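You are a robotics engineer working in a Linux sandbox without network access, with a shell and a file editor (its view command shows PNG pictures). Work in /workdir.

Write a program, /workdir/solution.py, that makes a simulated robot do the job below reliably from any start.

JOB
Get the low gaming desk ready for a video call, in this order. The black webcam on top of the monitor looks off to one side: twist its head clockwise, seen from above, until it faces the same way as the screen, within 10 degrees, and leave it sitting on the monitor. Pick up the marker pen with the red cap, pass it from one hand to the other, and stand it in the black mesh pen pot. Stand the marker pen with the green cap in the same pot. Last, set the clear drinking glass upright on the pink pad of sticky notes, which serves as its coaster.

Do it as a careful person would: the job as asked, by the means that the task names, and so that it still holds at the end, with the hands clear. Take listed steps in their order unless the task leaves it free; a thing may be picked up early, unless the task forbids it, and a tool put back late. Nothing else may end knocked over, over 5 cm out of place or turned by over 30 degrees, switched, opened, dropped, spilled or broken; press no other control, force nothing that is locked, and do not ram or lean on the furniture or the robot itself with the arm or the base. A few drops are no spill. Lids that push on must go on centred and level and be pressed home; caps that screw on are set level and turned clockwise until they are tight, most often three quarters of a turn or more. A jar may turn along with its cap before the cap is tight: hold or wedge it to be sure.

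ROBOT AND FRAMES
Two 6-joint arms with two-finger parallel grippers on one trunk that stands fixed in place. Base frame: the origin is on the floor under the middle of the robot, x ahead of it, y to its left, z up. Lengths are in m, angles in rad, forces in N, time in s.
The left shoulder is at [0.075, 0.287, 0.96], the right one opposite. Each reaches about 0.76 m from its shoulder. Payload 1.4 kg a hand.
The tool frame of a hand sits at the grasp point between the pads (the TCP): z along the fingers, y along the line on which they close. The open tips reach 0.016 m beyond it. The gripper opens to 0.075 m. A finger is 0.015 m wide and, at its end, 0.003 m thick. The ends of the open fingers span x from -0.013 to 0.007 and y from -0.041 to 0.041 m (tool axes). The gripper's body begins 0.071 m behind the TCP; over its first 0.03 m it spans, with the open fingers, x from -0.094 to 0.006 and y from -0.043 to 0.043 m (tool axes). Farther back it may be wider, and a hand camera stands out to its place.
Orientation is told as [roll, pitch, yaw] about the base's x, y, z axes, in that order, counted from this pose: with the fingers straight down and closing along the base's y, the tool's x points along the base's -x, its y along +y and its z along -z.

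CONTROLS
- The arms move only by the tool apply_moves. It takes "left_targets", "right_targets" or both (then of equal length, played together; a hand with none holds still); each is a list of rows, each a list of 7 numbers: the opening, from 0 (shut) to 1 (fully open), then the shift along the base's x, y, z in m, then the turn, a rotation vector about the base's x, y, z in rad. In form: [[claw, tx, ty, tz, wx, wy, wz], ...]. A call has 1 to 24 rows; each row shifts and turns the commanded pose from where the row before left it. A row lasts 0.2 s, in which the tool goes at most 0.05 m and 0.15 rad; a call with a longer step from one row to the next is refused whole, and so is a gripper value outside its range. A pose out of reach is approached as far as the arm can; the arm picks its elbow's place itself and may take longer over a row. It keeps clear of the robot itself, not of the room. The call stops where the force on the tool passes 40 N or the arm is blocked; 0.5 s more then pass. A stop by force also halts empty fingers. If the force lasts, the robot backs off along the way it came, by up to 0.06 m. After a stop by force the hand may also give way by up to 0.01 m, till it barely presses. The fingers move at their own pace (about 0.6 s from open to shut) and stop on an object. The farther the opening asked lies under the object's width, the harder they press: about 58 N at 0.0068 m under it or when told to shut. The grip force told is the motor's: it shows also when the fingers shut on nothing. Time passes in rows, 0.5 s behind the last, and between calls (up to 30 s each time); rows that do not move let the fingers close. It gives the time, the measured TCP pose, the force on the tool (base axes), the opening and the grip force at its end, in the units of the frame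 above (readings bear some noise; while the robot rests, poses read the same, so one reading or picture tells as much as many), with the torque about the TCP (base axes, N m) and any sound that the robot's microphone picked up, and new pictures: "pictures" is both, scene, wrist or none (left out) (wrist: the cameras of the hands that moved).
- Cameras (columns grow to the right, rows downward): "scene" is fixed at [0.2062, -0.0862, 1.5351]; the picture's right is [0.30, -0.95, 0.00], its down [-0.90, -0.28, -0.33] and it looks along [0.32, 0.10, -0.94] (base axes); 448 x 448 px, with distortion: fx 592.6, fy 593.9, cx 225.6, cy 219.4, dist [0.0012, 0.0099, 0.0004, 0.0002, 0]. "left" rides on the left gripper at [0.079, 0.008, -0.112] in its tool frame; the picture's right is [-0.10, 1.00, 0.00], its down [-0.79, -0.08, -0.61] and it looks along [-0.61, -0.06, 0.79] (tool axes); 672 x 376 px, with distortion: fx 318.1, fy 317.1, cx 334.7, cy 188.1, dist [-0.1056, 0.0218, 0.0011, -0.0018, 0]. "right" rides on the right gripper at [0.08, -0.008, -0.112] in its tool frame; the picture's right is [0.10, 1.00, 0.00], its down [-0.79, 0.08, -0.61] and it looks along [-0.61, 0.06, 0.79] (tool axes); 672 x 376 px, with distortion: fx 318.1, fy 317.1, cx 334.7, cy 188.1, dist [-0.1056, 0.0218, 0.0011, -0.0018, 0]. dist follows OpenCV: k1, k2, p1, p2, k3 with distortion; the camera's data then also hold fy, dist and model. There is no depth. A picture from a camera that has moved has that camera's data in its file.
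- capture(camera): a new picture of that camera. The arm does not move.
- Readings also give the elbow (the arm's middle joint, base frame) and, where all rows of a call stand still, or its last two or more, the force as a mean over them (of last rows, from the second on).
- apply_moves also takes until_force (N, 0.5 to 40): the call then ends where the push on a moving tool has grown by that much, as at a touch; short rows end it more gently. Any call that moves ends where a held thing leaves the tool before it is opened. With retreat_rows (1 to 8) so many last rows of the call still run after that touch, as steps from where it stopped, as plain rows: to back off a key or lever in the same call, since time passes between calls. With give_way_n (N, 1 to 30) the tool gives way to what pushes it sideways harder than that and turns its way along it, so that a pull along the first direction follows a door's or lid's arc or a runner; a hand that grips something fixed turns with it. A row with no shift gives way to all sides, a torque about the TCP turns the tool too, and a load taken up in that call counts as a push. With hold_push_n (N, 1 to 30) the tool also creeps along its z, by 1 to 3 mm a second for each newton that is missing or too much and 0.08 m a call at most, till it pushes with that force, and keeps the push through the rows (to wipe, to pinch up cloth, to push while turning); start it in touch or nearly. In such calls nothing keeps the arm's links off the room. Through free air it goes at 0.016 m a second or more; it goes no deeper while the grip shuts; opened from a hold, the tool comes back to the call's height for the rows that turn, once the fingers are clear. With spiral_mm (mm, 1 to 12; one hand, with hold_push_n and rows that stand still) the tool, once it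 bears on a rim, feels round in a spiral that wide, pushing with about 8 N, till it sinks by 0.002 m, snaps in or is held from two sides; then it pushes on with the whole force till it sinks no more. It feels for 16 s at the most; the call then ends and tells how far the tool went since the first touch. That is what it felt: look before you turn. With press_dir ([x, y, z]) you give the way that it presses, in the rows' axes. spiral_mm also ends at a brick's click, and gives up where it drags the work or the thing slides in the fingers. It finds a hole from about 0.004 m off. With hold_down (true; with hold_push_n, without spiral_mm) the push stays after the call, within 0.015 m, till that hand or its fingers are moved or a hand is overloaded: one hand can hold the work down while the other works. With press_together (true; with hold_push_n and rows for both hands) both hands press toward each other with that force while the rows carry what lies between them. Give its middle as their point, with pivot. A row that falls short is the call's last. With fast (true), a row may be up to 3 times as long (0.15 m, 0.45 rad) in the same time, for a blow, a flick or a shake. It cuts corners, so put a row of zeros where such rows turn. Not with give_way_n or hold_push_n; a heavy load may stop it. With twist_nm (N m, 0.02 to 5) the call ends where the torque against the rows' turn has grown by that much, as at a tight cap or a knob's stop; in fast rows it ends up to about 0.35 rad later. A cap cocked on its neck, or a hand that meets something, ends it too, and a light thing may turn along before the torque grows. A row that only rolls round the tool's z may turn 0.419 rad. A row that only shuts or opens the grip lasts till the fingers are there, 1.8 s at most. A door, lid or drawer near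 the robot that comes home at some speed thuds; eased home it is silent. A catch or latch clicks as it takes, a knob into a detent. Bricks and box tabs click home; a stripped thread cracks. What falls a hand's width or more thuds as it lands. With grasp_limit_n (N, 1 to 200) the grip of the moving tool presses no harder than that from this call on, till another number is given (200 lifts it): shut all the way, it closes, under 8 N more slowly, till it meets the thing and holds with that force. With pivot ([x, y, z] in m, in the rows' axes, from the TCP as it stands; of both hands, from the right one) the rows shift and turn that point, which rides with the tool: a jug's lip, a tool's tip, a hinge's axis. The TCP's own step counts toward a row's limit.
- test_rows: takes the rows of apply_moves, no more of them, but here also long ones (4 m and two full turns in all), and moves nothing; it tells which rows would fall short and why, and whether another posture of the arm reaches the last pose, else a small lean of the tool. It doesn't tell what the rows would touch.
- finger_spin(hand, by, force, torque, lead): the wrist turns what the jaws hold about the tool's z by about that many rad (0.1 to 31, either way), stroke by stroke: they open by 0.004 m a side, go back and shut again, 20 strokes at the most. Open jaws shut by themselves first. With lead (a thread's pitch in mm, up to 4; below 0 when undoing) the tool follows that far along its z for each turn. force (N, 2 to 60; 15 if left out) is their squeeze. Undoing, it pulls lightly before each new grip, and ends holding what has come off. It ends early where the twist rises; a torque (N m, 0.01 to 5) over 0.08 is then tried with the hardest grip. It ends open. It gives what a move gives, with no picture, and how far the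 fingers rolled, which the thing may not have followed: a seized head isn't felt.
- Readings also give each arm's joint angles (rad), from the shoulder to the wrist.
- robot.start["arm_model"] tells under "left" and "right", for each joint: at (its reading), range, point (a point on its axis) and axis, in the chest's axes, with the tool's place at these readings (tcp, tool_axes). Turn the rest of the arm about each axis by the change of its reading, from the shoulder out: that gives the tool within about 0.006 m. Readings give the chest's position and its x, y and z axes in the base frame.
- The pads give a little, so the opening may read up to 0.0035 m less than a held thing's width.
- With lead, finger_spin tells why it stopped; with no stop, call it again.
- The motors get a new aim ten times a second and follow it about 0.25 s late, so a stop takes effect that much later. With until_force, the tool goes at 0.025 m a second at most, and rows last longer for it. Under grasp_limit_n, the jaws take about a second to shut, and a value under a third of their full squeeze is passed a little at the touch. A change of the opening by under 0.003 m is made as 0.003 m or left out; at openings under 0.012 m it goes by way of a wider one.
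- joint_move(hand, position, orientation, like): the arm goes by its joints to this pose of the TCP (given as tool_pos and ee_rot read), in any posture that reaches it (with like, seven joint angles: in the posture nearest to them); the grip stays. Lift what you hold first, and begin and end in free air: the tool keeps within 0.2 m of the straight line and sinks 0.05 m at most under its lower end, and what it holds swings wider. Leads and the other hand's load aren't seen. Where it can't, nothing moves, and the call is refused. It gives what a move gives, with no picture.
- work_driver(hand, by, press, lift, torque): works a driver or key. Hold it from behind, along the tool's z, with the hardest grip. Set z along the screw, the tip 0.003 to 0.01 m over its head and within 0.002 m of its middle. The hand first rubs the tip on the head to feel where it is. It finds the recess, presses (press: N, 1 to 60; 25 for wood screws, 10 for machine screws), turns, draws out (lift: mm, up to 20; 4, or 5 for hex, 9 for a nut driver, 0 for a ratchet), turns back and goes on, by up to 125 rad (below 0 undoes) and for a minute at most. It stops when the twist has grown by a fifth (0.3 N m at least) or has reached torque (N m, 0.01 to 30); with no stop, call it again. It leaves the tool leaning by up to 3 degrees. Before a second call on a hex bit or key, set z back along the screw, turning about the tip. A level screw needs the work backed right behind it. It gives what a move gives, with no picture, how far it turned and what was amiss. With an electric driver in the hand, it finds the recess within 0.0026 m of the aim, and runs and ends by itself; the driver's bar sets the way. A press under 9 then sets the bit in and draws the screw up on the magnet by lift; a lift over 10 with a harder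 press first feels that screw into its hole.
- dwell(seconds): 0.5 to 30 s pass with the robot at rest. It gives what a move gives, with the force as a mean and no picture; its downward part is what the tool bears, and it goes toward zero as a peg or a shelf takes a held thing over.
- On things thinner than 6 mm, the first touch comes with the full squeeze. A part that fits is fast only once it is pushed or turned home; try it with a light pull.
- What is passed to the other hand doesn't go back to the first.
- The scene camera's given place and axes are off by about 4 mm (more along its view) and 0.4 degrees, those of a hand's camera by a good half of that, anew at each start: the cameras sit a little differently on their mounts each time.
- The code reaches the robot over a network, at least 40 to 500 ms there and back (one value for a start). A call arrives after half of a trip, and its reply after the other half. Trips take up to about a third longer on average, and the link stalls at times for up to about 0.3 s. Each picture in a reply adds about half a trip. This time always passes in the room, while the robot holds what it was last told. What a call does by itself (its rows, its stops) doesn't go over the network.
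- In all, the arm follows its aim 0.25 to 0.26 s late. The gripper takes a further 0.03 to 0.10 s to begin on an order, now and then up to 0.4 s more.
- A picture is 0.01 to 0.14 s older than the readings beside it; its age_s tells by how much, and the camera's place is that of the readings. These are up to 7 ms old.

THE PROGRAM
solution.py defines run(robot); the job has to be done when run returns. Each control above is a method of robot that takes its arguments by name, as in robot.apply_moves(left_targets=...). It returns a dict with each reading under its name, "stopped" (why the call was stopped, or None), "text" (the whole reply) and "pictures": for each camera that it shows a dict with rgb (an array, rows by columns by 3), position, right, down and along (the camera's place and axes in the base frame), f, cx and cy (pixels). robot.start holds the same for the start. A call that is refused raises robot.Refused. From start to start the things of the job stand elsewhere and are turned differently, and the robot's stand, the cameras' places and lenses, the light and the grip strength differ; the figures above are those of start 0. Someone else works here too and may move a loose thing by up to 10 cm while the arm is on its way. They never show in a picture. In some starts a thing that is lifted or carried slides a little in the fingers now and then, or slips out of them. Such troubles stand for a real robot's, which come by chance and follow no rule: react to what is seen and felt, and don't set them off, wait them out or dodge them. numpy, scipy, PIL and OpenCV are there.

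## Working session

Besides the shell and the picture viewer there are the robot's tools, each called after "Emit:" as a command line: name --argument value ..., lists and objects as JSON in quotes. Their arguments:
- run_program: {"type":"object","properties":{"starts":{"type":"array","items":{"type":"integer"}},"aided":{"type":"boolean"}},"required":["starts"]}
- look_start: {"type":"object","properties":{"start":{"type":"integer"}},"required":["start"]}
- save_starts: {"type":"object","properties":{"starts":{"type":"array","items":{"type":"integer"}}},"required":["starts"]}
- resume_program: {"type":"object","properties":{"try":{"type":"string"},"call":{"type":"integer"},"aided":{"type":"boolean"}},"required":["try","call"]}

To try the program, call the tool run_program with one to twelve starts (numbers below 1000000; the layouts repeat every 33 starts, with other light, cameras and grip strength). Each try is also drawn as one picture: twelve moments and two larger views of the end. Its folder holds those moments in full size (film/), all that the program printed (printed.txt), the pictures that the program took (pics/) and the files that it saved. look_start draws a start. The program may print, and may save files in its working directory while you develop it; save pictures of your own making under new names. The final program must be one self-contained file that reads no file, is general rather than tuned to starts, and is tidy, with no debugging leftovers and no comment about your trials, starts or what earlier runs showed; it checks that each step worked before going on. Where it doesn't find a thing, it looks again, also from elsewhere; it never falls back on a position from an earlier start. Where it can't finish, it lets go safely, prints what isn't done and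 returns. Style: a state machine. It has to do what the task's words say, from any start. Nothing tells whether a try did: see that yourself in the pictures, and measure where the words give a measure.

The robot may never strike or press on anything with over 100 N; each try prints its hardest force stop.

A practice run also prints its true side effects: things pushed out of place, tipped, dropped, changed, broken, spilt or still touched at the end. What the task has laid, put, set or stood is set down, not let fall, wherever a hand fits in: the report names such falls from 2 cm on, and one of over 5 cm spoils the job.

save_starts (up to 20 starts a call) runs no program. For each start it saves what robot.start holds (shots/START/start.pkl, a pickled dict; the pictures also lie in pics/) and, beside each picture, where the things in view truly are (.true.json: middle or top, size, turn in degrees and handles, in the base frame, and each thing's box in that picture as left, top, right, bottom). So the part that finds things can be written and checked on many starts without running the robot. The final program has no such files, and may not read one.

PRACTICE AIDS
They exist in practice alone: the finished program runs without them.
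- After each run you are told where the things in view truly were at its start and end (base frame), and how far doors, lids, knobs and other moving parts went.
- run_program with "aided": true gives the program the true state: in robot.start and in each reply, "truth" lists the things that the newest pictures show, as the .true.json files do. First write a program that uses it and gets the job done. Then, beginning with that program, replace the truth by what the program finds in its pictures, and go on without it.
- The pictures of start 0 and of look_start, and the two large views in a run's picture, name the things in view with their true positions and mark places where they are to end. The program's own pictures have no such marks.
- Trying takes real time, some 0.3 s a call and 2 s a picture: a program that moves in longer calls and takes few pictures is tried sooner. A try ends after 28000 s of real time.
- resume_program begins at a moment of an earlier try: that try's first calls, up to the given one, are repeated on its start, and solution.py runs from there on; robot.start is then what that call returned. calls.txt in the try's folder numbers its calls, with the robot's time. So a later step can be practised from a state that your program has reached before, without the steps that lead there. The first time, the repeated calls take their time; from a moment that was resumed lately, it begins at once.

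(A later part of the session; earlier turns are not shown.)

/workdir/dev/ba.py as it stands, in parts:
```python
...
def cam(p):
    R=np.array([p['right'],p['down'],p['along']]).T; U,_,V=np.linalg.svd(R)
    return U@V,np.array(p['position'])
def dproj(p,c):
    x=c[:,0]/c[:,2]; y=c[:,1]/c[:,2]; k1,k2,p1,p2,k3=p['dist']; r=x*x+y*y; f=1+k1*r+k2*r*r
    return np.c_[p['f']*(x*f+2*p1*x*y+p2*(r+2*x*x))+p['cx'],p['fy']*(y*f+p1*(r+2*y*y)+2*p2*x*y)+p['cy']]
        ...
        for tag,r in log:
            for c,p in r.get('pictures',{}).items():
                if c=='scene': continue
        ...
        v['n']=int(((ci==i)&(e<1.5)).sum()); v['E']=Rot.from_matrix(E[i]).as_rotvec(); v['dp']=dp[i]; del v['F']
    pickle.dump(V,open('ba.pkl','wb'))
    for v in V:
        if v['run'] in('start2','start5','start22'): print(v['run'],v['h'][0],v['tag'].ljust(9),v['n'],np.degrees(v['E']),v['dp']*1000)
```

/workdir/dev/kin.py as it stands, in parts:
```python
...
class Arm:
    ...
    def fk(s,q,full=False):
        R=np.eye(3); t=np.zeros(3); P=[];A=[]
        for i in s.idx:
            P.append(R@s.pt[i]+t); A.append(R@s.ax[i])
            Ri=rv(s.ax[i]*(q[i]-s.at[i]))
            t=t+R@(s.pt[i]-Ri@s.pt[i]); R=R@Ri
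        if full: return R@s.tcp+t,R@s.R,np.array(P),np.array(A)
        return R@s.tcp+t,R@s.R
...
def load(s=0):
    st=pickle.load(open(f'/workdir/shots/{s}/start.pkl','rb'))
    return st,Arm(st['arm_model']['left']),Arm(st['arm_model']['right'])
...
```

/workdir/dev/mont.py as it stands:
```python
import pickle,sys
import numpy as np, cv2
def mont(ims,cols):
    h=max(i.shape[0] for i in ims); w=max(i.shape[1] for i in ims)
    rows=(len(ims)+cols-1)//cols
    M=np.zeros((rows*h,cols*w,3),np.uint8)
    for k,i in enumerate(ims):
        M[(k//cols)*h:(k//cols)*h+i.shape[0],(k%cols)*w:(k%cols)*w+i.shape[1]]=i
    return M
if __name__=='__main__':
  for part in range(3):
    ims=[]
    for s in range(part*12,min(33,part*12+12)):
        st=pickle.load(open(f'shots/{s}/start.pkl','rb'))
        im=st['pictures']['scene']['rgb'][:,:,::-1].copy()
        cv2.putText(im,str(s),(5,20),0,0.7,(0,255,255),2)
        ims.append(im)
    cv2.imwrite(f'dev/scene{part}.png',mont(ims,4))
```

```bash
cd /workdir/dev; cat > ba2.py <<'E'
from kin import *
np.set_printoptions(precision=1,suppress=True,linewidth=170)
V=pickle.load(open('ba.pkl','rb'))
for run in sorted(set(v['run'] for v in V)):
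    for h in('left','right'):
        vs=[v for v in V if v['run']==run and v['h']==h and v['n']>150]
        a=Arm(vs[0]['arm']); Js=[];y=[];Jp=[];yp=[]
        for v in vs:
            p,R,P,A=a.fk(np.array(v['q']),True)
            Js.append(A.T); y.append(v['E']); Jp.append(np.c_[np.cross(A,p-P).T,R]); yp.append(v['dp'])
        J=np.vstack(Js); y=np.concatenate(y); dq=np.linalg.solve(J.T@J+1e-2*np.eye(6),J.T@y)
        E=np.degrees(y.reshape(-1,3)); Et=np.degrees([v['Rt'].T@v['E'] for v in vs]); dp=np.array(yp)*1000
        print(run.ljust(8),h[0],'|E|',np.linalg.norm(E,axis=1).mean().round(1),'sd base',E.std(0),'sd tool',Et.std(0),'dq',np.degrees(dq),'res',np.degrees((y-J@dq).std()).round(2),'dp',dp.mean(0),dp.std(0))
E
python3 ba2.py
```

```text
start13  l |E| 5.6 sd base [1.5 1.8 0.6] sd tool [0.3 0.6 0.4] dq [-0.2  0.3  0.3  0.3 -0.4 -5.9] res 0.16 dp [ 1.8 -2.1  0. ] [2.4 2.3 1.9]
start13  r |E| 4.4 sd base [1.4 0.7 0.1] sd tool [1.  0.5 0.6] dq [-0.6  1.2  1.2  1.2 -0.1 -2.8] res 0.18 dp [  2.2 -14.6  -1.1] [3.6 7.2 2. ]
start2   l |E| 1.8 sd base [0.2 0.3 0.3] sd tool [0.7 0.7 0.5] dq [-0.1  0.5  0.5  0.5 -0.7  0.4] res 0.19 dp [-1.4  3.7  1.2] [2.6 2.4 1.8]
start2   r |E| 2.0 sd base [0.4 0.2 0.2] sd tool [0.2 0.2 0.1] dq [ 0.3 -0.4 -0.4 -0.4  0.7 -1.4] res 0.13 dp [-3.3 -0.5  3.6] [1.3 1.3 2. ]
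start20  l |E| 4.4 sd base [0.6 0.9 0.2] sd tool [1.8 1.3 1. ] dq [-0.5  1.   1.   1.   0.5  2. ] res 0.18 dp [ 0.3  2.9 -4. ] [2.3 1.9 2.9]
start20  r |E| 1.7 sd base [0.4 0.1 0.1] sd tool [0.3 0.2 0.2] dq [-0.6  0.   0.   0.   0.  -2.2] res 0.18 dp [ 4.1 -6.5 -2.7] [2.  2.7 1. ]
start22  l |E| 3.5 sd base [0.4 0.8 0.5] sd tool [0.8 2.4 0.3] dq [1.1 0.2 0.2 0.2 3.8 1.2] res 0.2 dp [4.9 2.7 1.3] [3.1 3.  1.9]
start22  r |E| 2.1 sd base [0.3 0.2 0.2] sd tool [0.1 0.1 0.1] dq [-0.3 -0.1 -0.1 -0.1 -0.1  1.8] res 0.1 dp [ 0.7 -2.1  1.7] [1.  1.  1.4]
start27  l |E| 4.8 sd base [1.  1.1 0.5] sd tool [1.4 0.4 0.8] dq [ 0.2  0.9  0.9  0.9 -0.1  4. ] res 0.2 dp [-1.9  7.1 -3.4] [2.9 5.  2.5]
start27  r |E| 3.5 sd base [0.9 0.2 0.2] sd tool [0.5 0.2 0.3] dq [-0.5  0.7  0.7  0.7 -0.3  2.4] res 0.11 dp [-0.9 -5.6 -0. ] [2.  4.  1.5]
start4   l |E| 2.9 sd base [0.4 0.6 0.2] sd tool [2.  1.1 1.1] dq [-0.3 -0.9 -0.9 -0.9 -0.3 -0.5] res 0.16 dp [-2.6 -8.4  4.7] [1.1 2.2 3.9]
start4   r |E| 3.6 sd base [0.5 0.6 0.1] sd tool [0.3 0.6 0.1] dq [-0.6  0.4  0.4  0.4  1.9  2.2] res 0.11 dp [ 0.4 -2.2  0.7] [1.7 3.5 0.5]
start5   l |E| 4.1 sd base [0.9 0.8 0.2] sd tool [0.9 0.5 0.6] dq [ 0.2  0.6  0.6  0.6 -0.2 -3.7] res 0.23 dp [ 2.9  1.6 -4.2] [1.9 3.3 1.2]
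start5   r |E| 4.8 sd base [1.1 0.3 0.2] sd tool [0.5 0.3 0.3] dq [ 0.6 -1.  -1.  -1.   0.4 -3.7] res 0.15 dp [-2.   5.6  3.1] [1.2 2.1 1.9]
start8   l |E| 2.7 sd base [0.2 0.4 0.2] sd tool [1.3 0.8 0.7] dq [-0.4  0.8  0.8  0.8  0.5  0.7] res 0.2 dp [-0.3  4.1 -1.5] [2.6 1.7 2.2]
start8   r |E| 1.7 sd base [0.3 0.1 0.1] sd tool [0.1 0.1 0.1] dq [-0.5 -0.3 -0.3 -0.3  0.6  0.7] res 0.2 dp [ 1.6 -0.7  5.6] [0.5 1.6 1.2]
```

```bash
cd /workdir/dev; python3 - <<'E'
s=open('ba.py').read()
s=s.replace("    pickle.dump(V,open('ba.pkl','wb'))","""    pickle.dump(V,open('ba.pkl','wb'))
    pickle.dump((S-np.diag(pw[:n]),np.c_[Rot.from_matrix(E).as_rotvec(),dp].ravel()),open('baS.pkl','wb'))""").replace("    for v in V:\n        if v['run']","    for v in []:\n        if v['run']")
open('ba.py','w').write(s)
E
python3 ba.py; cat > ba3.py <<'E'
from kin import *
np.set_printoptions(precision=1,suppress=True,linewidth=170)
V=pickle.load(open('ba.pkl','rb')); S,x=pickle.load(open('baS.pkl','rb'))
S=S*(1.5/0.4)**2
keys=sorted(set((v['run'],v['h']) for v in V)); N=len(V)
def grav(P,A,p):
    cs=[(P[1]+P[2])/2,(P[2]+P[3])/2,P[4],(P[5]+p)/2]; ms=[1.4,1.0,0.5,0.9]; first=[1,2,3,5]
    return np.array([sum(m*np.cross(c-P[i],[0,0,-9.81])@A[i] for c,m,f in zip(cs,ms,first) if i<=f) for i in range(6)])
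for name,(st,sg,sgs) in {'dq only':(0.0025,1e-9,1e-9),'dq+tool t':(0.01,1e-9,1e-9),'dq+t+shared grav':(0.01,0.02,1e-9),'dq+t+own grav':(0.01,0.02,0.003)}.items():
    K=18; M=np.zeros((N*6,len(keys)*K+6))
    for i,v in enumerate(V):
        k=keys.index((v['run'],v['h']))*K; p,R,P,A=Arm(v['arm']).fk(np.array(v['q']),True)
        J=np.r_[A.T,np.cross(A,p-P).T]; g=grav(P,A,p)
        M[6*i:6*i+6,k:k+6]=J; M[6*i+3:6*i+6,k+6:k+9]=R; M[6*i:6*i+3,k+9:k+12]=R; M[6*i:6*i+6,k+12:k+18]=J*g; M[6*i:6*i+6,-6:]=J*g
    sig=np.r_[np.tile([0.04]*6+[st]*3+[0.004]*3+[sgs]*6,len(keys)),[sg]*6]
    se=np.tile([0.003]*3+[0.001]*3,N)
    C=M@np.diag(sig**2)@M.T+np.diag(se**2); Ci=np.linalg.inv(C)
    xh=np.linalg.solve(S+Ci,S@x); th=sig**2*(M.T@Ci@xh); eps=(xh-M@th).reshape(N,6)
    ok=[v['n']>300 for v in V]
    print(name,'cost',((xh-x)@S@(xh-x)+xh@Ci@xh).round(),'eps deg',np.degrees(eps[ok,:3].std(0)).round(2).tolist(),'mm',eps[ok,3:].std(0)*1000,'grav',th[-6:]*1000)
    if name in('dq+t+shared grav',):
        T=th[:-6].reshape(-1,K)
        for k,t in zip(keys,T): print('  ',k,np.degrees(t[:6]),t[6:9]*1000)
        print('  sd',np.degrees(T[:,:6].std(0)),T[:,6:9].std(0)*1000)
E
python3 ba3.py
```

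```text
144
6844 98618
median px 0.20178656659832045
dq only cost 1495.0 eps deg [0.12, 0.18, 0.14] mm [1.4 1.6 1.2] grav [ 0.  0.  0.  0.  0. -0.]
dq+tool t cost 1370.0 eps deg [0.11, 0.18, 0.14] mm [1.4 1.6 1.2] grav [ 0.  0.  0.  0.  0. -0.]
dq+t+shared grav cost 1215.0 eps deg [0.1, 0.12, 0.13] mm [1.3 1.7 1.1] grav [ 0.   1.1  0.6  3.2 15.7 -4.2]
   ('start13', 'left') [-0.3 -0.5  0.1  0.7 -1.  -5.3] [-1.  -1.8  0.1]
   ('start13', 'right') [ 0.2  0.1 -0.3  4.1 -0.1 -2.3] [-12.9  -7.1   0. ]
   ('start2', 'left') [-0.7  0.1 -0.7  1.7 -1.2  0.4] [ 0.1  1.3 -6.3]
   ('start2', 'right') [ 0.5 -0.3  0.6 -1.5  0.6 -1.5] [ 2.7  2.3 -9. ]
   ('start20', 'left') [-0.4  1.2 -1.1  2.4 -0.   2.7] [-3.8  4.7 -3.7]
   ('start20', 'right') [ 0.1 -0.1  0.1  0.4 -0.1 -1.8] [-3.1 -1.9  0.7]
   ('start22', 'left') [ 0.7 -0.5  0.3  0.5  3.1  1.4] [-3.9  1.8 -2.8]
   ('start22', 'right') [ 0.1 -0.1  0.2 -0.8 -0.2  1.7] [ 0.1 -1.4 -5. ]
   ('start27', 'left') [-1.   0.6 -0.6  2.2 -0.6  3.4] [-1.7  0.9 -4.7]
   ('start27', 'right') [-0.5  0.4 -0.4  1.9 -0.5  2.1] [-6.   0.  -5.1]
   ('start4', 'left') [-0.1 -3.3  3.6 -3.3 -0.9  0.2] [ 1.  -6.7  4.1]
   ('start4', 'right') [ 0.8 -0.1  0.2  0.9  2.1  3.1] [-5.2  0.2 -2.9]
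   ('start5', 'left') [-0.5  0.2 -0.7  1.9 -0.7 -3.8] [-2.3  0.   1.4]
   ('start5', 'right') [ 0.9 -0.1  0.1 -3.   0.2 -3.7] [ 7.6  3.6 -8.2]
   ('start8', 'left') [-0.4  0.2 -0.8  2.2 -0.1  1.3] [ 0.4  1.2 -4.1]
   ('start8', 'right') [ 0.4 -0.3  0.3 -0.3  0.6  1.2] [-1.1  0.7 -7. ]
  sd [0.5 0.9 1.  1.9 1.1 2.6] [4.3 3.1 3.6]
dq+t+own grav cost 1111.0 eps deg [0.09, 0.12, 0.13] mm [1.1 1.7 0.9] grav [ 0.   1.3  0.6  3.1 14.9  1.6]
```

```bash
cd /workdir/dev; python3 - <<'E'
import pickle,cv2,numpy as np
from mont import mont
from ba import *
log=pickle.load(open('../runs/005_start13/log.pkl','rb'))
ims=[]
for p in (log[0][1]['pictures']['scene'],log[2][1]['pictures']['scene']):
    im=p['rgb'][:,:,::-1]; im=(255*(im/255.)**0.6).astype(np.uint8); im=cv2.resize(im,None,fx=1.8,fy=1.8,interpolation=cv2.INTER_CUBIC)
    R,t=cam(p)
    for z,col in((0.89,(0,255,255)),):
      for x in (-0.1,0,0.1,0.15,0.2):
        for y in (-0.4,-0.3,0,0.3,0.4):
            u=dproj(p,(np.array([[x,y,z]])-t)@R)[0]*1.8
            cv2.circle(im,(int(u[0]),int(u[1])),2,col,-1)
            if y==-0.4: cv2.putText(im,str(x),(int(u[0]),int(u[1])+14),0,0.4,col)
    ims.append(im)
cv2.imwrite('a.png',mont(ims,2))
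E
```

```text
(no output)
```

View /workdir/dev/a.png

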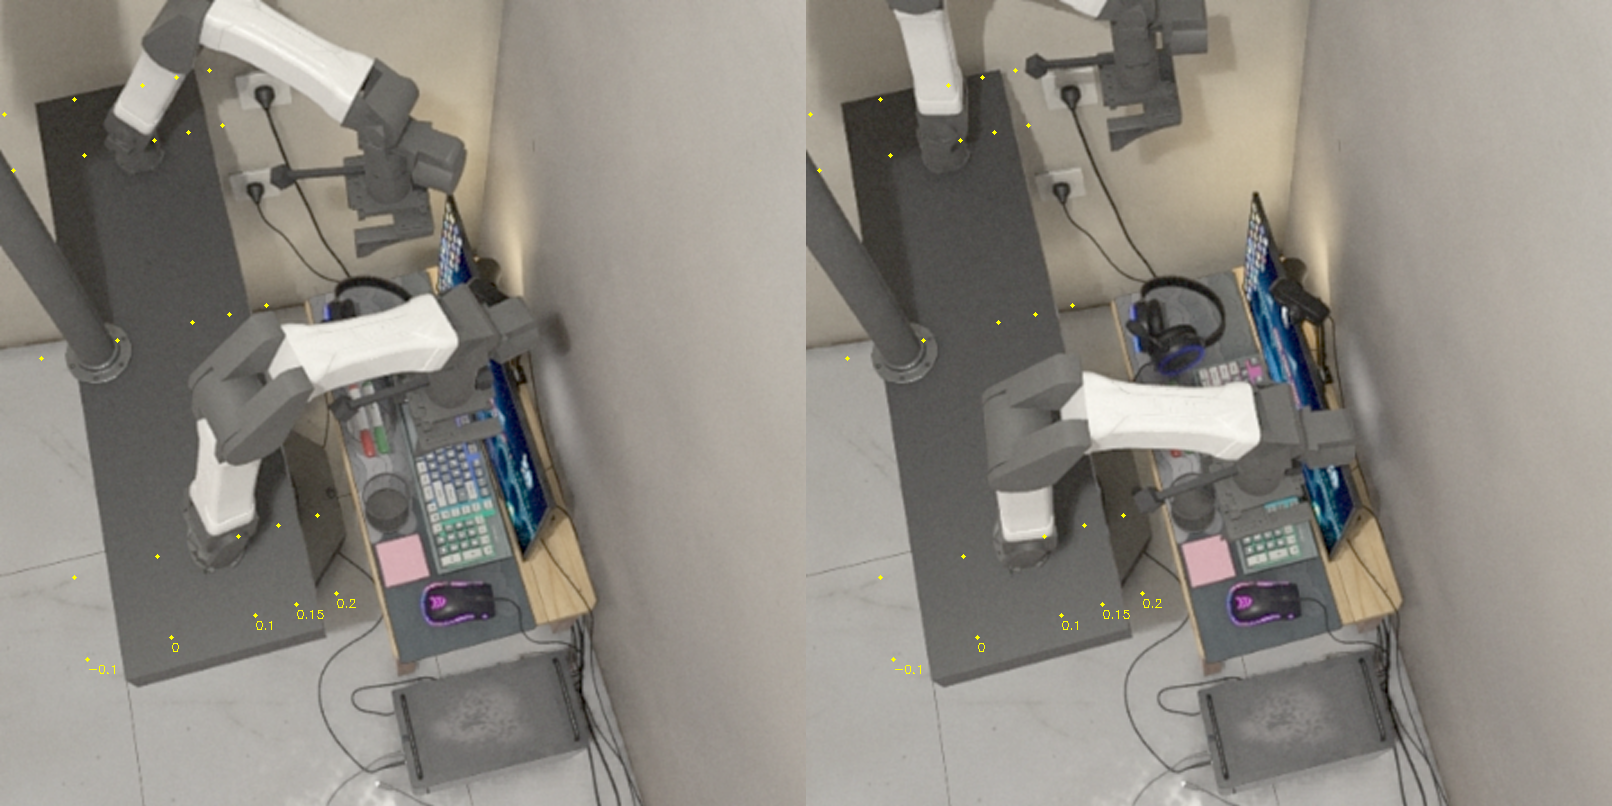

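```bash
cd /workdir; ls; ls dev; ls runs; cat dev/kin.py; cat dev/base.py
```

```text
dev
pics
runs
shots
solution.py
start0
a.png
b.png
ba.pkl
ba.py
ba2.py
ba3.py
baS.pkl
base.py
e1.py
e2.py
kin.py
lag.py
m.py
mont.py
reach1.py
reach2.py
reach3.py
scene0.png
scene1.png
scene2.png
summ.py
v.py
002_start1
004_start0
005_start13
005_start2
005_start20
005_start22
005_start27
005_start4
005_start5
005_start8
import pickle, numpy as np
from scipy.spatial.transform import Rotation as Rot
from scipy.optimize import least_squares
R0=np.diag([-1.,1,-1])
def rpy2R(r): return Rot.from_euler('xyz',r).as_matrix()@R0
def rv(v): return Rot.from_rotvec(v).as_matrix()
class Arm:
    def __init__(s,m,chest=(0,0,0.96)):
        s.at=np.array(m['at']); s.rng=np.array(m['range']); s.pt=np.array(m['point'])+chest
        s.ax=np.array(m['axis']); s.tcp=np.array(m['tcp'])+chest
        U,_,V=np.linalg.svd(np.array(m['tool_axes']).T); s.R=U@V
        s.idx=[0,1,3,4,5,6]
        for i in s.idx: s.ax[i]/=np.linalg.norm(s.ax[i])
    def fk(s,q,full=False):
        R=np.eye(3); t=np.zeros(3); P=[];A=[]
        for i in s.idx:
            P.append(R@s.pt[i]+t); A.append(R@s.ax[i])
            Ri=rv(s.ax[i]*(q[i]-s.at[i]))
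            t=t+R@(s.pt[i]-Ri@s.pt[i]); R=R@Ri
        if full: return R@s.tcp+t,R@s.R,np.array(P),np.array(A)
        return R@s.tcp+t,R@s.R
    def ik(s,p,R,q0=None,it=60):
        q=(s.at if q0 is None else np.array(q0)).copy()
        for k in range(it):
            pp,RR,P,A=s.fk(q,True)
            e=np.r_[p-pp,0.3*Rot.from_matrix(R@RR.T).as_rotvec()]
            if np.linalg.norm(e)<1e-5: break
            J=np.r_[np.cross(A,pp-P).T,0.3*A.T]
            dq=J.T@np.linalg.solve(J@J.T+1e-4*np.eye(6),e)
            dq*=min(1,0.3/np.abs(dq).max())
            q[s.idx]+=dq; q=np.clip(q,s.rng[:,0],s.rng[:,1])
        return q,np.linalg.norm(e)
    def margin(s,q):
        return np.minimum(q-s.rng[:,0],s.rng[:,1]-q)[s.idx]
def pose(yaw,tilt=0,side=0):
    "yaw deg about z, tilt outward about tool y"
    return rv([0,0,np.radians(yaw)])@rv([0,-np.radians(tilt),0])@rv([np.radians(side),0,0])@R0
def load(s=0):
    st=pickle.load(open(f'/workdir/shots/{s}/start.pkl','rb'))
    return st,Arm(st['arm_model']['left']),Arm(st['arm_model']['right'])
if __name__=='__main__':
    np.set_printoptions(precision=3,suppress=True,linewidth=160)
    st,L,Rr=load(0)
    for s in range(1,6):
        t,_,_=load(s)
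        for a,n in ((L,'left'),(Rr,'right')):
            p,R=a.fk(np.array(t[n+'_joint angles']))
            print(s,n,p-t[n+'_tool_pos'],Rot.from_matrix(R@rpy2R(t[n+'_ee_rot']).T).as_rotvec())
    p,R,P,A=L.fk(np.array([0,0,0,1.57,0,1.57,0]),True); print(p,R,P,A,sep='\n')
    print('pen pick left')
    for x,y in ((0.293,-0.01),(0.293,0.09),(0.367,0.04),(0.417,0.09),(0.417,-0.01)):
        for tilt in (-20,0,15,30,45,60):
            q,e=L.ik(np.array([x,y+0.02,0.409]),pose(-90,tilt))
            print(x,y,tilt,q,round(e,4))
    print('pot right')
    for x,y in ((0.29,-0.15),(0.29,-0.04),(0.35,-0.1),(0.395,-0.035)):
      for yaw in (45,90):
        for tilt in (-20,0,20,45):
            q,e=Rr.ik(np.array([x,y,0.435]),pose(yaw,tilt))
            print(x,y,yaw,tilt,q,round(e,4))
    print('webcam')
    for x,y in ((0.513,-0.004),(0.513,0.096),(0.613,0.096)):
      for yaw in (40,0):
        for tilt in (0,20):
            q,e=L.ik(np.array([x,y,0.745]),pose(yaw-90,tilt))
            q2,e2=Rr.ik(np.array([x,y,0.745]),pose(yaw+90,tilt))
            print(x,y,yaw,tilt,q,round(e,4),q2,round(e2,4))
import pickle, numpy as np, time
from scipy.spatial.transform import Rotation as Rot
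np.set_printoptions(precision=4,suppress=True,linewidth=160)
R0=np.diag([-1.,1,-1])
def rpy2R(r): return Rot.from_euler('xyz',r).as_matrix()@R0
def rv(v): return Rot.from_rotvec(v).as_matrix()
def lg(R): return Rot.from_matrix(R).as_rotvec()
def pose(yaw,tilt=0,side=0):
    return rv([0,0,np.radians(yaw)])@rv([0,-np.radians(tilt),0])@rv([np.radians(side),0,0])@R0
LOG=[]
class X:
    def __init__(s,robot):
        s.r=robot; s.last=robot.start; LOG.append(('start',robot.start))
        s.cmd={h:[np.array(s.last[h+'_tool_pos']),rpy2R(s.last[h+'_ee_rot'])] for h in('left','right')}
        s.claw={h:(1.0 if s.last[h+'_width']>0.07 else 0.) for h in('left','right')}
    def meas(s,h): return np.array(s.last[h+'_tool_pos']),rpy2R(s.last[h+'_ee_rot'])
    def sync(s,h): s.cmd[h]=list(s.meas(h))
    def show(s,h,tag=''):
        p,R=s.meas(h)
        print(f"{tag} t={s.last['clock']} {h} p={p} err={(p-s.cmd[h][0])*1000} rot={np.degrees(lg(R@s.cmd[h][1].T)).round(1)} F={s.last[h+'_wrist_force']} T={s.last[h+'_wrist_torque']} w={s.last[h+'_width']} g={s.last[h+'_gripper_force']} stop={s.last['stopped']}")
    def go(s,h,p=None,R=None,claw=None,step=0.03,turn=0.12,pics=None,tag='',still=0,**kw):
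        p0,Rr=s.cmd[h]
        p=p0 if p is None else np.array(p,float); R=Rr if R is None else R
        if claw is not None: s.claw[h]=claw
        d=p-p0; w=lg(R@Rr.T)
        n=max(1,int(np.ceil(max(np.linalg.norm(d)/step,np.linalg.norm(w)/turn))))
        rows=[[s.claw[h],*(d/n),*(w/n)]]*n+[[s.claw[h],0,0,0,0,0,0]]*still
        rows=[[float(x) for x in r] for r in rows]
        for i in range(0,len(rows),24):
            a=dict(kw); a[h+'_targets']=rows[i:i+24]
            if pics and i+24>=len(rows): a['pictures']=pics
            s.last=s.r.apply_moves(**a)
            if s.last['stopped']: break
        s.cmd[h]=[p,R]
        s.last['_cmd']=(h,p.copy(),R.copy()); LOG.append((tag,s.last)); s.show(h,tag)
        return s.last
    def cap(s,cam,tag=''):
        r=s.r.capture(camera=cam); LOG.append((tag,r)); return r
    def save(s): pickle.dump(LOG,open('log.pkl','wb'))
```

```bash
cd /workdir; cat dev/e2.py; cat dev/ba.py; cat dev/v.py; cat shots/0/pics/*scene*.true.json | head -c 3500
```

```text
def things(r,th):
    for t in r.get('truth',[]):
        n=t['name']
        if n=='marker pen': continue
        th[n]=t
def run(robot):
    x=X(robot); th={}
    try:
        things(robot.start,th)
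        x.go('right',[0.30,-0.33,0.92],pose(0),tag='parkR',step=0.045)
        things(x.go('left',[0.30,0.25,0.92],pose(0),pics='scene',tag='scene',step=0.045),th)
        W=np.array(th['webcam head']['centre']); G=np.array(th['tumbler']['centre']); P=np.array(th['pen pot']['centre']); N=np.array(th['sticky notes']['centre'])
        x.go('right',[0.42,-0.30,0.86],pose(0,35),tag='calR',pics='wrist')
        x.go('right',[0.30,-0.33,0.85],pose(0),tag='parkR')
        x.go('left',W+[-0.13,0.0,0.12],pose(0,25),pics='wrist',tag='web_far')
        x.go('left',W+[-0.06,0.0,0.06],pose(0,30),pics='wrist',tag='web_near')
        ax=np.array([-np.sin(0.7),np.cos(0.7),0]); R=pose(-50,40)
        x.go('left',W+0.025*ax+[0,0,0.006]-0.075*R[:,2],R,pics='wrist',tag='web_pre')
        x.go('left',W+0.025*ax+[0,0,0.006]-0.035*R[:,2],R,pics='wrist',tag='web_pre2')
        x.go('left',W+0.025*ax+[0,0,0.006],R,pics='wrist',tag='web_at')
        x.go('left',W+0.025*ax+[0,0,0.006]-0.09*R[:,2],R,tag='web_out')
        x.go('left',[G[0]-0.05,G[1]+0.05,0.75],pose(-30,10),tag='mid')
        x.go('left',[G[0]-0.06,G[1]-0.04,0.62],pose(0,-5),tag='overview',pics='wrist')
        pen=G+[-0.012,0.0,0.055]; R=pose(-90,25)
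        x.go('left',pen+[0,0.06,0.11],R,pics='wrist',tag='pen_far',claw=0.33)
        x.go('left',pen+[0,0.03,0.05],R,pics='wrist',tag='pen_mid')
        x.go('left',pen+[0,0.015,0.035],R,pics='wrist',tag='pen_near')
        for d in ([0.002,0,0],[0.002,0,0],[0.002,0,0],[0.002,0,0],[-0.002,0,0],[-0.002,0,0],[-0.002,0,0],[-0.002,0,0],[-0.002,0,0],[-0.002,0,0],[0,0,0.003],[0,0,0.003],[0,0,0.003],[0,0,0.003]):
            x.go('left',x.cmd['left'][0]+d,tag='step')
        R=pose(0,30)
        x.go('left',G+[-0.04,0.038,0.13],R,pics='wrist',tag='glassL',claw=0.6)
        x.go('left',[G[0]-0.02,0.2,0.7],pose(-20,10),tag='awayL')
        x.go('right',[P[0]-0.02,P[1]-0.1,0.7],pose(20,10),tag='midR')
        R=pose(25,20)
        x.go('right',P+[0,0,0.05]-0.16*R[:,2],R,pics='wrist',tag='pot_far',claw=0.25)
        x.go('right',P+[0,0,0.05]-0.08*R[:,2],R,pics='wrist',tag='pot_near')
        R=pose(0,25)
        x.go('right',N+[0,-0.038,0.19],R,pics='wrist',tag='pad_far',claw=0.6)
        x.go('right',N+[0,-0.038,0.12],R,pics='wrist',tag='pad_near')
        x.go('right',N+[-0.03,0.02,0.25],R,tag='up')
        x.go('right',G+[-0.05,-0.045,0.14],pose(5,30),pics='wrist',tag='glassR')
        x.go('right',[0.3,-0.25,0.7],pose(0,10),tag='awayR')
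    finally:
        x.save()
import sys,glob,cv2,pickle,numpy as np,time
from kin import *
from scipy.sparse import lil_matrix,csr_matrix
from scipy.sparse.linalg import spsolve
import scipy.sparse as sp
np.set_printoptions(precision=1,suppress=True,linewidth=170)
def cam(p):
    R=np.array([p['right'],p['down'],p['along']]).T; U,_,V=np.linalg.svd(R)
    return U@V,np.array(p['position'])
def dproj(p,c):
    x=c[:,0]/c[:,2]; y=c[:,1]/c[:,2]; k1,k2,p1,p2,k3=p['dist']; r=x*x+y*y; f=1+k1*r+k2*r*r
    return np.c_[p['f']*(x*f+2*p1*x*y+p2*(r+2*x*x))+p['cx'],p['fy']*(y*f+p1*(r+2*y*y)+2*p2*x*y)+p['cy']]
def undist(p,uv):
    K=np.array([[p['f'],0,p['cx']],[0,p['fy'],p['cy']],[0,0,1]])
    return cv2.undistortPointsIter(uv[:,None].astype(float),K,np.array(p['dist']),None,None,(3,30,1e-6))[:,0]
PL={'desk':(np.array([0.04,-0.3,-0.018]),np.array([1,0,0.05]),np.array([0,1.,0]),0.17,0.47,0.0008),
    'mon':(np.array([0.2,-0.32,0.06]),np.array([0.,0,1]),np.array([0,1.,0]),0.32,0.54,0.001)}
sift=cv2.SIFT_create(600)
def feats(p,G,name):
    o,a,b,la,lb,res=PL[name]; R,t=cam(p)
    A,B=np.meshgrid(np.arange(0,la,res),np.arange(0,lb,res),indexing='ij')
    X=G+o+A[...,None]*a+B[...,None]*b; c=(X.reshape(-1,3)-t)@R
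    ok=(c[:,2]>0.03)&(np.abs(c[:,0])<1.3*c[:,2])&(np.abs(c[:,1])<0.8*c[:,2]); c[~ok]=[0,0,1]
    uv=dproj(p,c); uv[~ok]=-50; uv=uv.reshape(*A.shape,2).astype(np.float32)
    g=cv2.cvtColor(p['rgb'],cv2.COLOR_RGB2GRAY); g=(255*(g/255.)**0.7).astype(np.uint8)
    im=cv2.remap(g,uv[...,0],uv[...,1],cv2.INTER_CUBIC)
    m=((uv[...,0]>4)&(uv[...,0]<668)&(uv[...,1]>4)&(uv[...,1]<372)).astype(np.uint8)
    k,d=sift.detectAndCompute(im,m)
    if d is None or len(k)<10: return None
    xy=np.array([q.pt for q in k],np.float32)
    u=cv2.remap(uv,xy[None,:,0],xy[None,:,1],cv2.INTER_LINEAR)[0]
    return xy,d,undist(p,u),o+xy[:,1:2]*res*a+xy[:,0:1]*res*b
if __name__=='__main__':
    V=[]
    for d in sorted(glob.glob('../runs/005_*')):
        log=pickle.load(open(d+'/log.pkl','rb'))
        G=np.array([t for _,r in log for t in r.get('truth',[]) if t['name']=='tumbler'][0]['centre'])
        for tag,r in log:
            for c,p in r.get('pictures',{}).items():
                if c=='scene': continue
                R,t=cam(p)
                V.append(dict(run=d[12:],tag=tag,h=c,R=R,t=t-G,tcp=np.array(r[c+'_tool_pos'])-G,Rt=rpy2R(r[c+'_ee_rot']),q=r[c+'_joint angles'],F={n:feats(p,G,n) for n in PL},arm=log[0][1]['arm_model'][c]))
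    print(len(V)); bf=cv2.BFMatcher()
    obs=[];pts=[]
    for n in PL:
        idx=[i for i,v in enumerate(V) if v['F'][n]]
        refs=[i for i in idx if V[i]['run'] in('start27','start22')]
        for i in refs:
            xy,d,un,X=V[i]['F'][n]; tr={}
            for j in idx:
                if j==i: continue
                xy2,d2,un2,_=V[j]['F'][n]
                m=[a for a,b in bf.knnMatch(d,d2,k=2) if a.distance<0.75*b.distance and np.linalg.norm(xy[a.queryIdx]-xy2[a.trainIdx])<110]
                if len(m)<15: continue
                H,inl=cv2.findHomography(xy[[a.queryIdx for a in m]],xy2[[a.trainIdx for a in m]],cv2.RANSAC,2.0)
                if H is None or inl.sum()<15: continue
                for a,o in zip(m,inl[:,0]):
                    if o: tr.setdefault(a.queryIdx,[]).append((j,un2[a.trainIdx]))
            ks=sorted(tr,key=lambda k:-len(tr[k]))[:150]
            for k in ks:
                if len(tr[k])<4: continue
                pts.append(X[k]); obs.append((i,len(pts)-1,*un[k])); obs+=[(j,len(pts)-1,*u) for j,u in tr[k]]
    obs=np.array(obs); pts=np.array(pts); ci=obs[:,0].astype(int); pi=obs[:,1].astype(int); print(len(pts),len(obs))
    N=len(V); R=np.array([v['R'] for v in V]); tcp=np.array([v['tcp'] for v in V]); lever=np.array([v['t']-v['tcp'] for v in V])
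    E=np.array([np.eye(3)]*N); dp=np.zeros((N,3)); P0=pts.copy()
    def sk(v):
        S=np.zeros((len(v),3,3)); S[:,0,1]=-v[:,2];S[:,0,2]=v[:,1];S[:,1,0]=v[:,2];S[:,1,2]=-v[:,0];S[:,2,0]=-v[:,1];S[:,2,1]=v[:,0]; return S
    for it in range(30):
        Rc=(E@R)[ci]; d=pts[pi]-(tcp+dp)[ci]
        c=np.einsum('nji,nj->ni',Rc,d-np.einsum('nij,nj->ni',E,lever)[ci])
        r=(c[:,:2]/c[:,2:]-obs[:,2:])*318; e=np.linalg.norm(r,axis=1); s=max(0.7,30*0.7**it); w=1/np.sqrt(1+(e/s)**2)/max(s,1.5)
        Jp=np.zeros((len(c),2,3)); Jp[:,0,0]=Jp[:,1,1]=1/c[:,2]; Jp[:,:,2]=-c[:,:2]/c[:,2:]**2; Jp*=318*w[:,None,None]
        JX=Jp@Rc.transpose(0,2,1); J=np.concatenate([JX@sk(d),-JX,JX],2)
        col=np.concatenate([ci[:,None]*6+np.arange(6),N*6+pi[:,None]*3+np.arange(3)],1)
        A=csr_matrix((J.ravel(),(np.repeat(np.arange(2*len(c)),9),np.repeat(col[:,None],2,1).ravel())),shape=(2*len(c),N*6+len(pts)*3))
        x0=np.r_[np.c_[Rot.from_matrix(E).as_rotvec(),dp].ravel(),(pts-P0).ravel()]
        pw=np.r_[np.tile([1/0.1]*3+[1/0.005]*3,N),np.full(len(pts)*3,1/0.2)]**2
        H=(A.T@A+sp.diags(pw)).tocsr(); g=A.T@(r*w[:,None]).ravel()+pw*x0
        n=N*6; Hpp=H[n:,n:].tobsr((3,3)); Hpp.data=np.linalg.inv(Hpp.data); B=H[:n,n:]; S=(H[:n,:n]-B@Hpp@B.T).toarray()
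        dc=-np.linalg.solve(S,g[:n]-B@(Hpp@g[n:])); dx=-(Hpp@(g[n:]+B.T@dc))
        dc=dc.reshape(N,6); E=Rot.from_rotvec(dc[:,:3]).as_matrix()@E; dp+=dc[:,3:]; pts+=dx.reshape(-1,3)
    print('median px',np.median(e))
    for i,v in enumerate(V):
        v['n']=int(((ci==i)&(e<1.5)).sum()); v['E']=Rot.from_matrix(E[i]).as_rotvec(); v['dp']=dp[i]; del v['F']
    pickle.dump(V,open('ba.pkl','wb'))
    pickle.dump((S-np.diag(pw[:n]),np.c_[Rot.from_matrix(E).as_rotvec(),dp].ravel()),open('baS.pkl','wb'))
    for v in []:
        if v['run'] in('start2','start5','start22'): print(v['run'],v['h'][0],v['tag'].ljust(9),v['n'],np.degrees(v['E']),v['dp']*1000)
import sys,cv2,numpy as np,pickle,glob
sys.path.insert(0,'/workdir/dev')
from mont import mont
def pics(pattern,tags):
    for d in sorted(sum([glob.glob('/workdir/runs/'+p) for p in pattern.split(',')],[])):
        log=pickle.load(open(d+'/log.pkl','rb'))
        for tag,r in log:
            if tag in tags or any(t.endswith('*') and tag.startswith(t[:-1]) for t in tags):
                for c,p in r.get('pictures',{}).items():
                    yield d.split('/')[-1],tag,c,p,r,log
if __name__=='__main__':
    out,cols,sc,g,pattern,tags=sys.argv[1],int(sys.argv[2]),float(sys.argv[3]),float(sys.argv[4]),sys.argv[5],sys.argv[6].split(',')
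    crop=[int(v) for v in sys.argv[7].split(',')] if len(sys.argv)>7 else None
    ims=[]
    for d,tag,c,p,r,_ in pics(pattern,tags):
        im=p['rgb'][:,:,::-1]
        if crop: im=im[crop[1]:crop[3],crop[0]:crop[2]]
        im=(255*(im/255.)**g).astype(np.uint8)
        im=cv2.resize(im,None,fx=sc,fy=sc,interpolation=cv2.INTER_CUBIC if sc>1 else cv2.INTER_AREA)
        cv2.putText(im,d[4:]+' '+tag,(5,15),0,0.45,(0,255,255),1); ims.append(im)
    cv2.imwrite(out,mont(ims,cols))
{"time_s": 0.0, "things": [{"name": "webcam head", "centre": [0.563, 0.046, 0.739], "handles": [[0.563, 0.045, 0.745]], "moves": "turns", "axis": [0.05, -0.01, 1.0], "pivot": [0.561, 0.045, 0.72], "now": 40.0, "shut_open": [-60.0, 60.0], "box": [178, 137, 244, 178]}, {"name": "marker pen", "centre": [0.343, 0.04, 0.409], "size": [0.135, 0.02, 0.018], "yaw": -90.0, "tilt": 0, "foot_top_z": [0.4, 0.418], "box": [145, 319, 217, 350]}, {"name": "pen pot", "centre": [0.348, -0.088, 0.357], "size": [0.08, 0.08, 0.098], "yaw": -175.0, "tilt": 0, "foot_top_z": [0.308, 0.406], "box": [225, 332, 268, 380]}, {"name": "marker pen", "centre": [0.367, 0.04, 0.409], "size": [0.135, 0.02, 0.018], "yaw": -90.0, "tilt": 0, "foot_top_z": [0.4, 0.418], "box": [150, 307, 220, 338]}, {"name": "tumbler", "centre": [0.355, 0.04, 0.354], "size": [0.08, 0.078, 0.092], "yaw": -90.0, "tilt": 0, "foot_top_z": [0.308, 0.4], "box": [163, 309, 204, 354]}, {"name": "sticky notes", "centre": [0.349, -0.195, 0.313], "size": [0.076, 0.076, 0.01], "yaw": 93.0, "tilt": 0, "foot_top_z": [0.308, 0.318], "box": [273, 352, 319, 400]}, {"name": "webcam", "centre": [0.569, 0.046, 0.695], "size": [0.04, 0.044, 0.05], "yaw": -90.0, "tilt": 3, "foot_top_z": [0.668, 0.721], "box": [205, 167, 225, 178]}]}
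```

```bash
cd /workdir; python3 dev/v.py dev/a.png 3 0.8 0.8 '005_start22' web_far,web_near,web_pre,web_pre2,web_at,overview,pen_far,pen_mid,pen_near,glassL,pot_far,pot_near,pad_far,pad_near,glassR; ls runs/005_start22 runs/005_start22/film; python3 -c "
import pickle
s=pickle.load(open('shots/0/start.pkl','rb'));print(s['arm_model']); print(s['text'])"
```

```text
runs/005_start22:
calls.txt
film
film.png
log.pkl
pics
printed.txt
solution.py

runs/005_start22/film:
00_0s.png
01_3s.png
02_9s.png
03_14s.png
04_21s.png
05_26s.png
06_32s.png
07_38s.png
08_44s.png
09_49s.png
10_56s.png
11_59s.png
{'left': {'at': [0.72763, 0.20909, 0.0, 1.51093, 1.41599, 1.56329, 0.72466], 'range': [[-2.58309, 3.01942], [-1.53589, 2.05949], [0.0, 0.0], [0.03491, 3.05433], [-1.53589, 1.53589], [0.03491, 3.10669], [-2.05949, 2.05949]], 'point': [[0.06, 0.3, -0.0409], [0.0749, 0.2867, 0.0], [0.0749, 0.2867, 0.0], [0.1159, 0.2502, 0.2582], [0.3034, 0.0831, 0.2811], [0.3333, 0.0566, 0.2074], [0.3037, 0.0826, 0.1718]], 'axis': [[0.0, 0.0, -1.0], [0.6651, 0.7468, 0.0], [0.0, 0.0, 0.0], [0.6651, 0.7468, 0.0], [0.6651, 0.7468, 0.0], [0.7467, -0.6651, 0.0055], [0.0009, 0.0092, 1.0]], 'slides': [False, False, False, False, False, False, False], 'tcp': [0.2596, 0.0815, 0.0409], 'tool_axes': [[-1.0, 0.0029, 0.0009], [0.0029, 1.0, -0.0092], [-0.0009, -0.0092, -1.0]]}, 'right': {'at': [0.2817, 0.23283, 0.0, 1.66278, 1.24337, 1.57533, 0.28082], 'range': [[-2.58309, 3.01942], [-1.53589, 2.05949], [0.0, 0.0], [0.03491, 3.05433], [-1.53589, 1.53589], [0.03491, 3.10669], [-2.05949, 2.05949]], 'point': [[0.06, -0.3, -0.0409], [0.0792, -0.2944, 0.0], [0.0792, -0.2944, 0.0], [0.1377, -0.2775, 0.2569], [0.3791, -0.2076, 0.2356], [0.4173, -0.1966, 0.1617], [0.3795, -0.2077, 0.1263]], 'axis': [[0.0, 0.0, 1.0], [-0.278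, 0.9606, 0.0], [0.0, 0.0, 0.0], [-0.278, 0.9606, 0.0], [-0.278, 0.9606, 0.0], [-0.9606, -0.278, -0.0027], [0.0039, -0.0036, -1.0]], 'slides': [False, False, False, False, False, False, False], 'tcp': [0.336, -0.2082, -0.0049], 'tool_axes': [[-1.0, -0.0009, -0.0039], [-0.0009, 1.0, -0.0036], [0.0039, -0.0036, -1.0]]}}
clock: 0.0
left_tool_pos: [0.2597, 0.0812, 1.0009]
left_ee_rot: [-0.009, 0.0, -0.004]
left_wrist_force: [-0.5, -0.2, 0.0]
left_wrist_torque: [-0.01, 0.03, 0.04]
left_width: 0.0749
left_gripper_force: 0.1
left_joint angles: [0.728, 0.209, 0.0, 1.511, 1.415, 1.564, 0.724]
left_elbow: [0.1162, 0.25, 1.218]
right_tool_pos: [0.336, -0.2084, 0.955]
right_ee_rot: [-0.003, -0.004, 0.0]
right_wrist_force: [0.7, 0.5, 0.1]
right_wrist_torque: [0.01, 0.0, 0.03]
right_width: 0.0749
right_gripper_force: 0.0
right_joint angles: [0.281, 0.232, 0.0, 1.663, 1.243, 1.576, 0.281]
right_elbow: [0.138, -0.278, 1.2169]
chest position: [0.0, -0.0, 0.96]
chest axes: [[1.0, -0.0002, 0.0], [0.0002, 1.0, 0.0], [0.0, 0.0, 1.0]]
```

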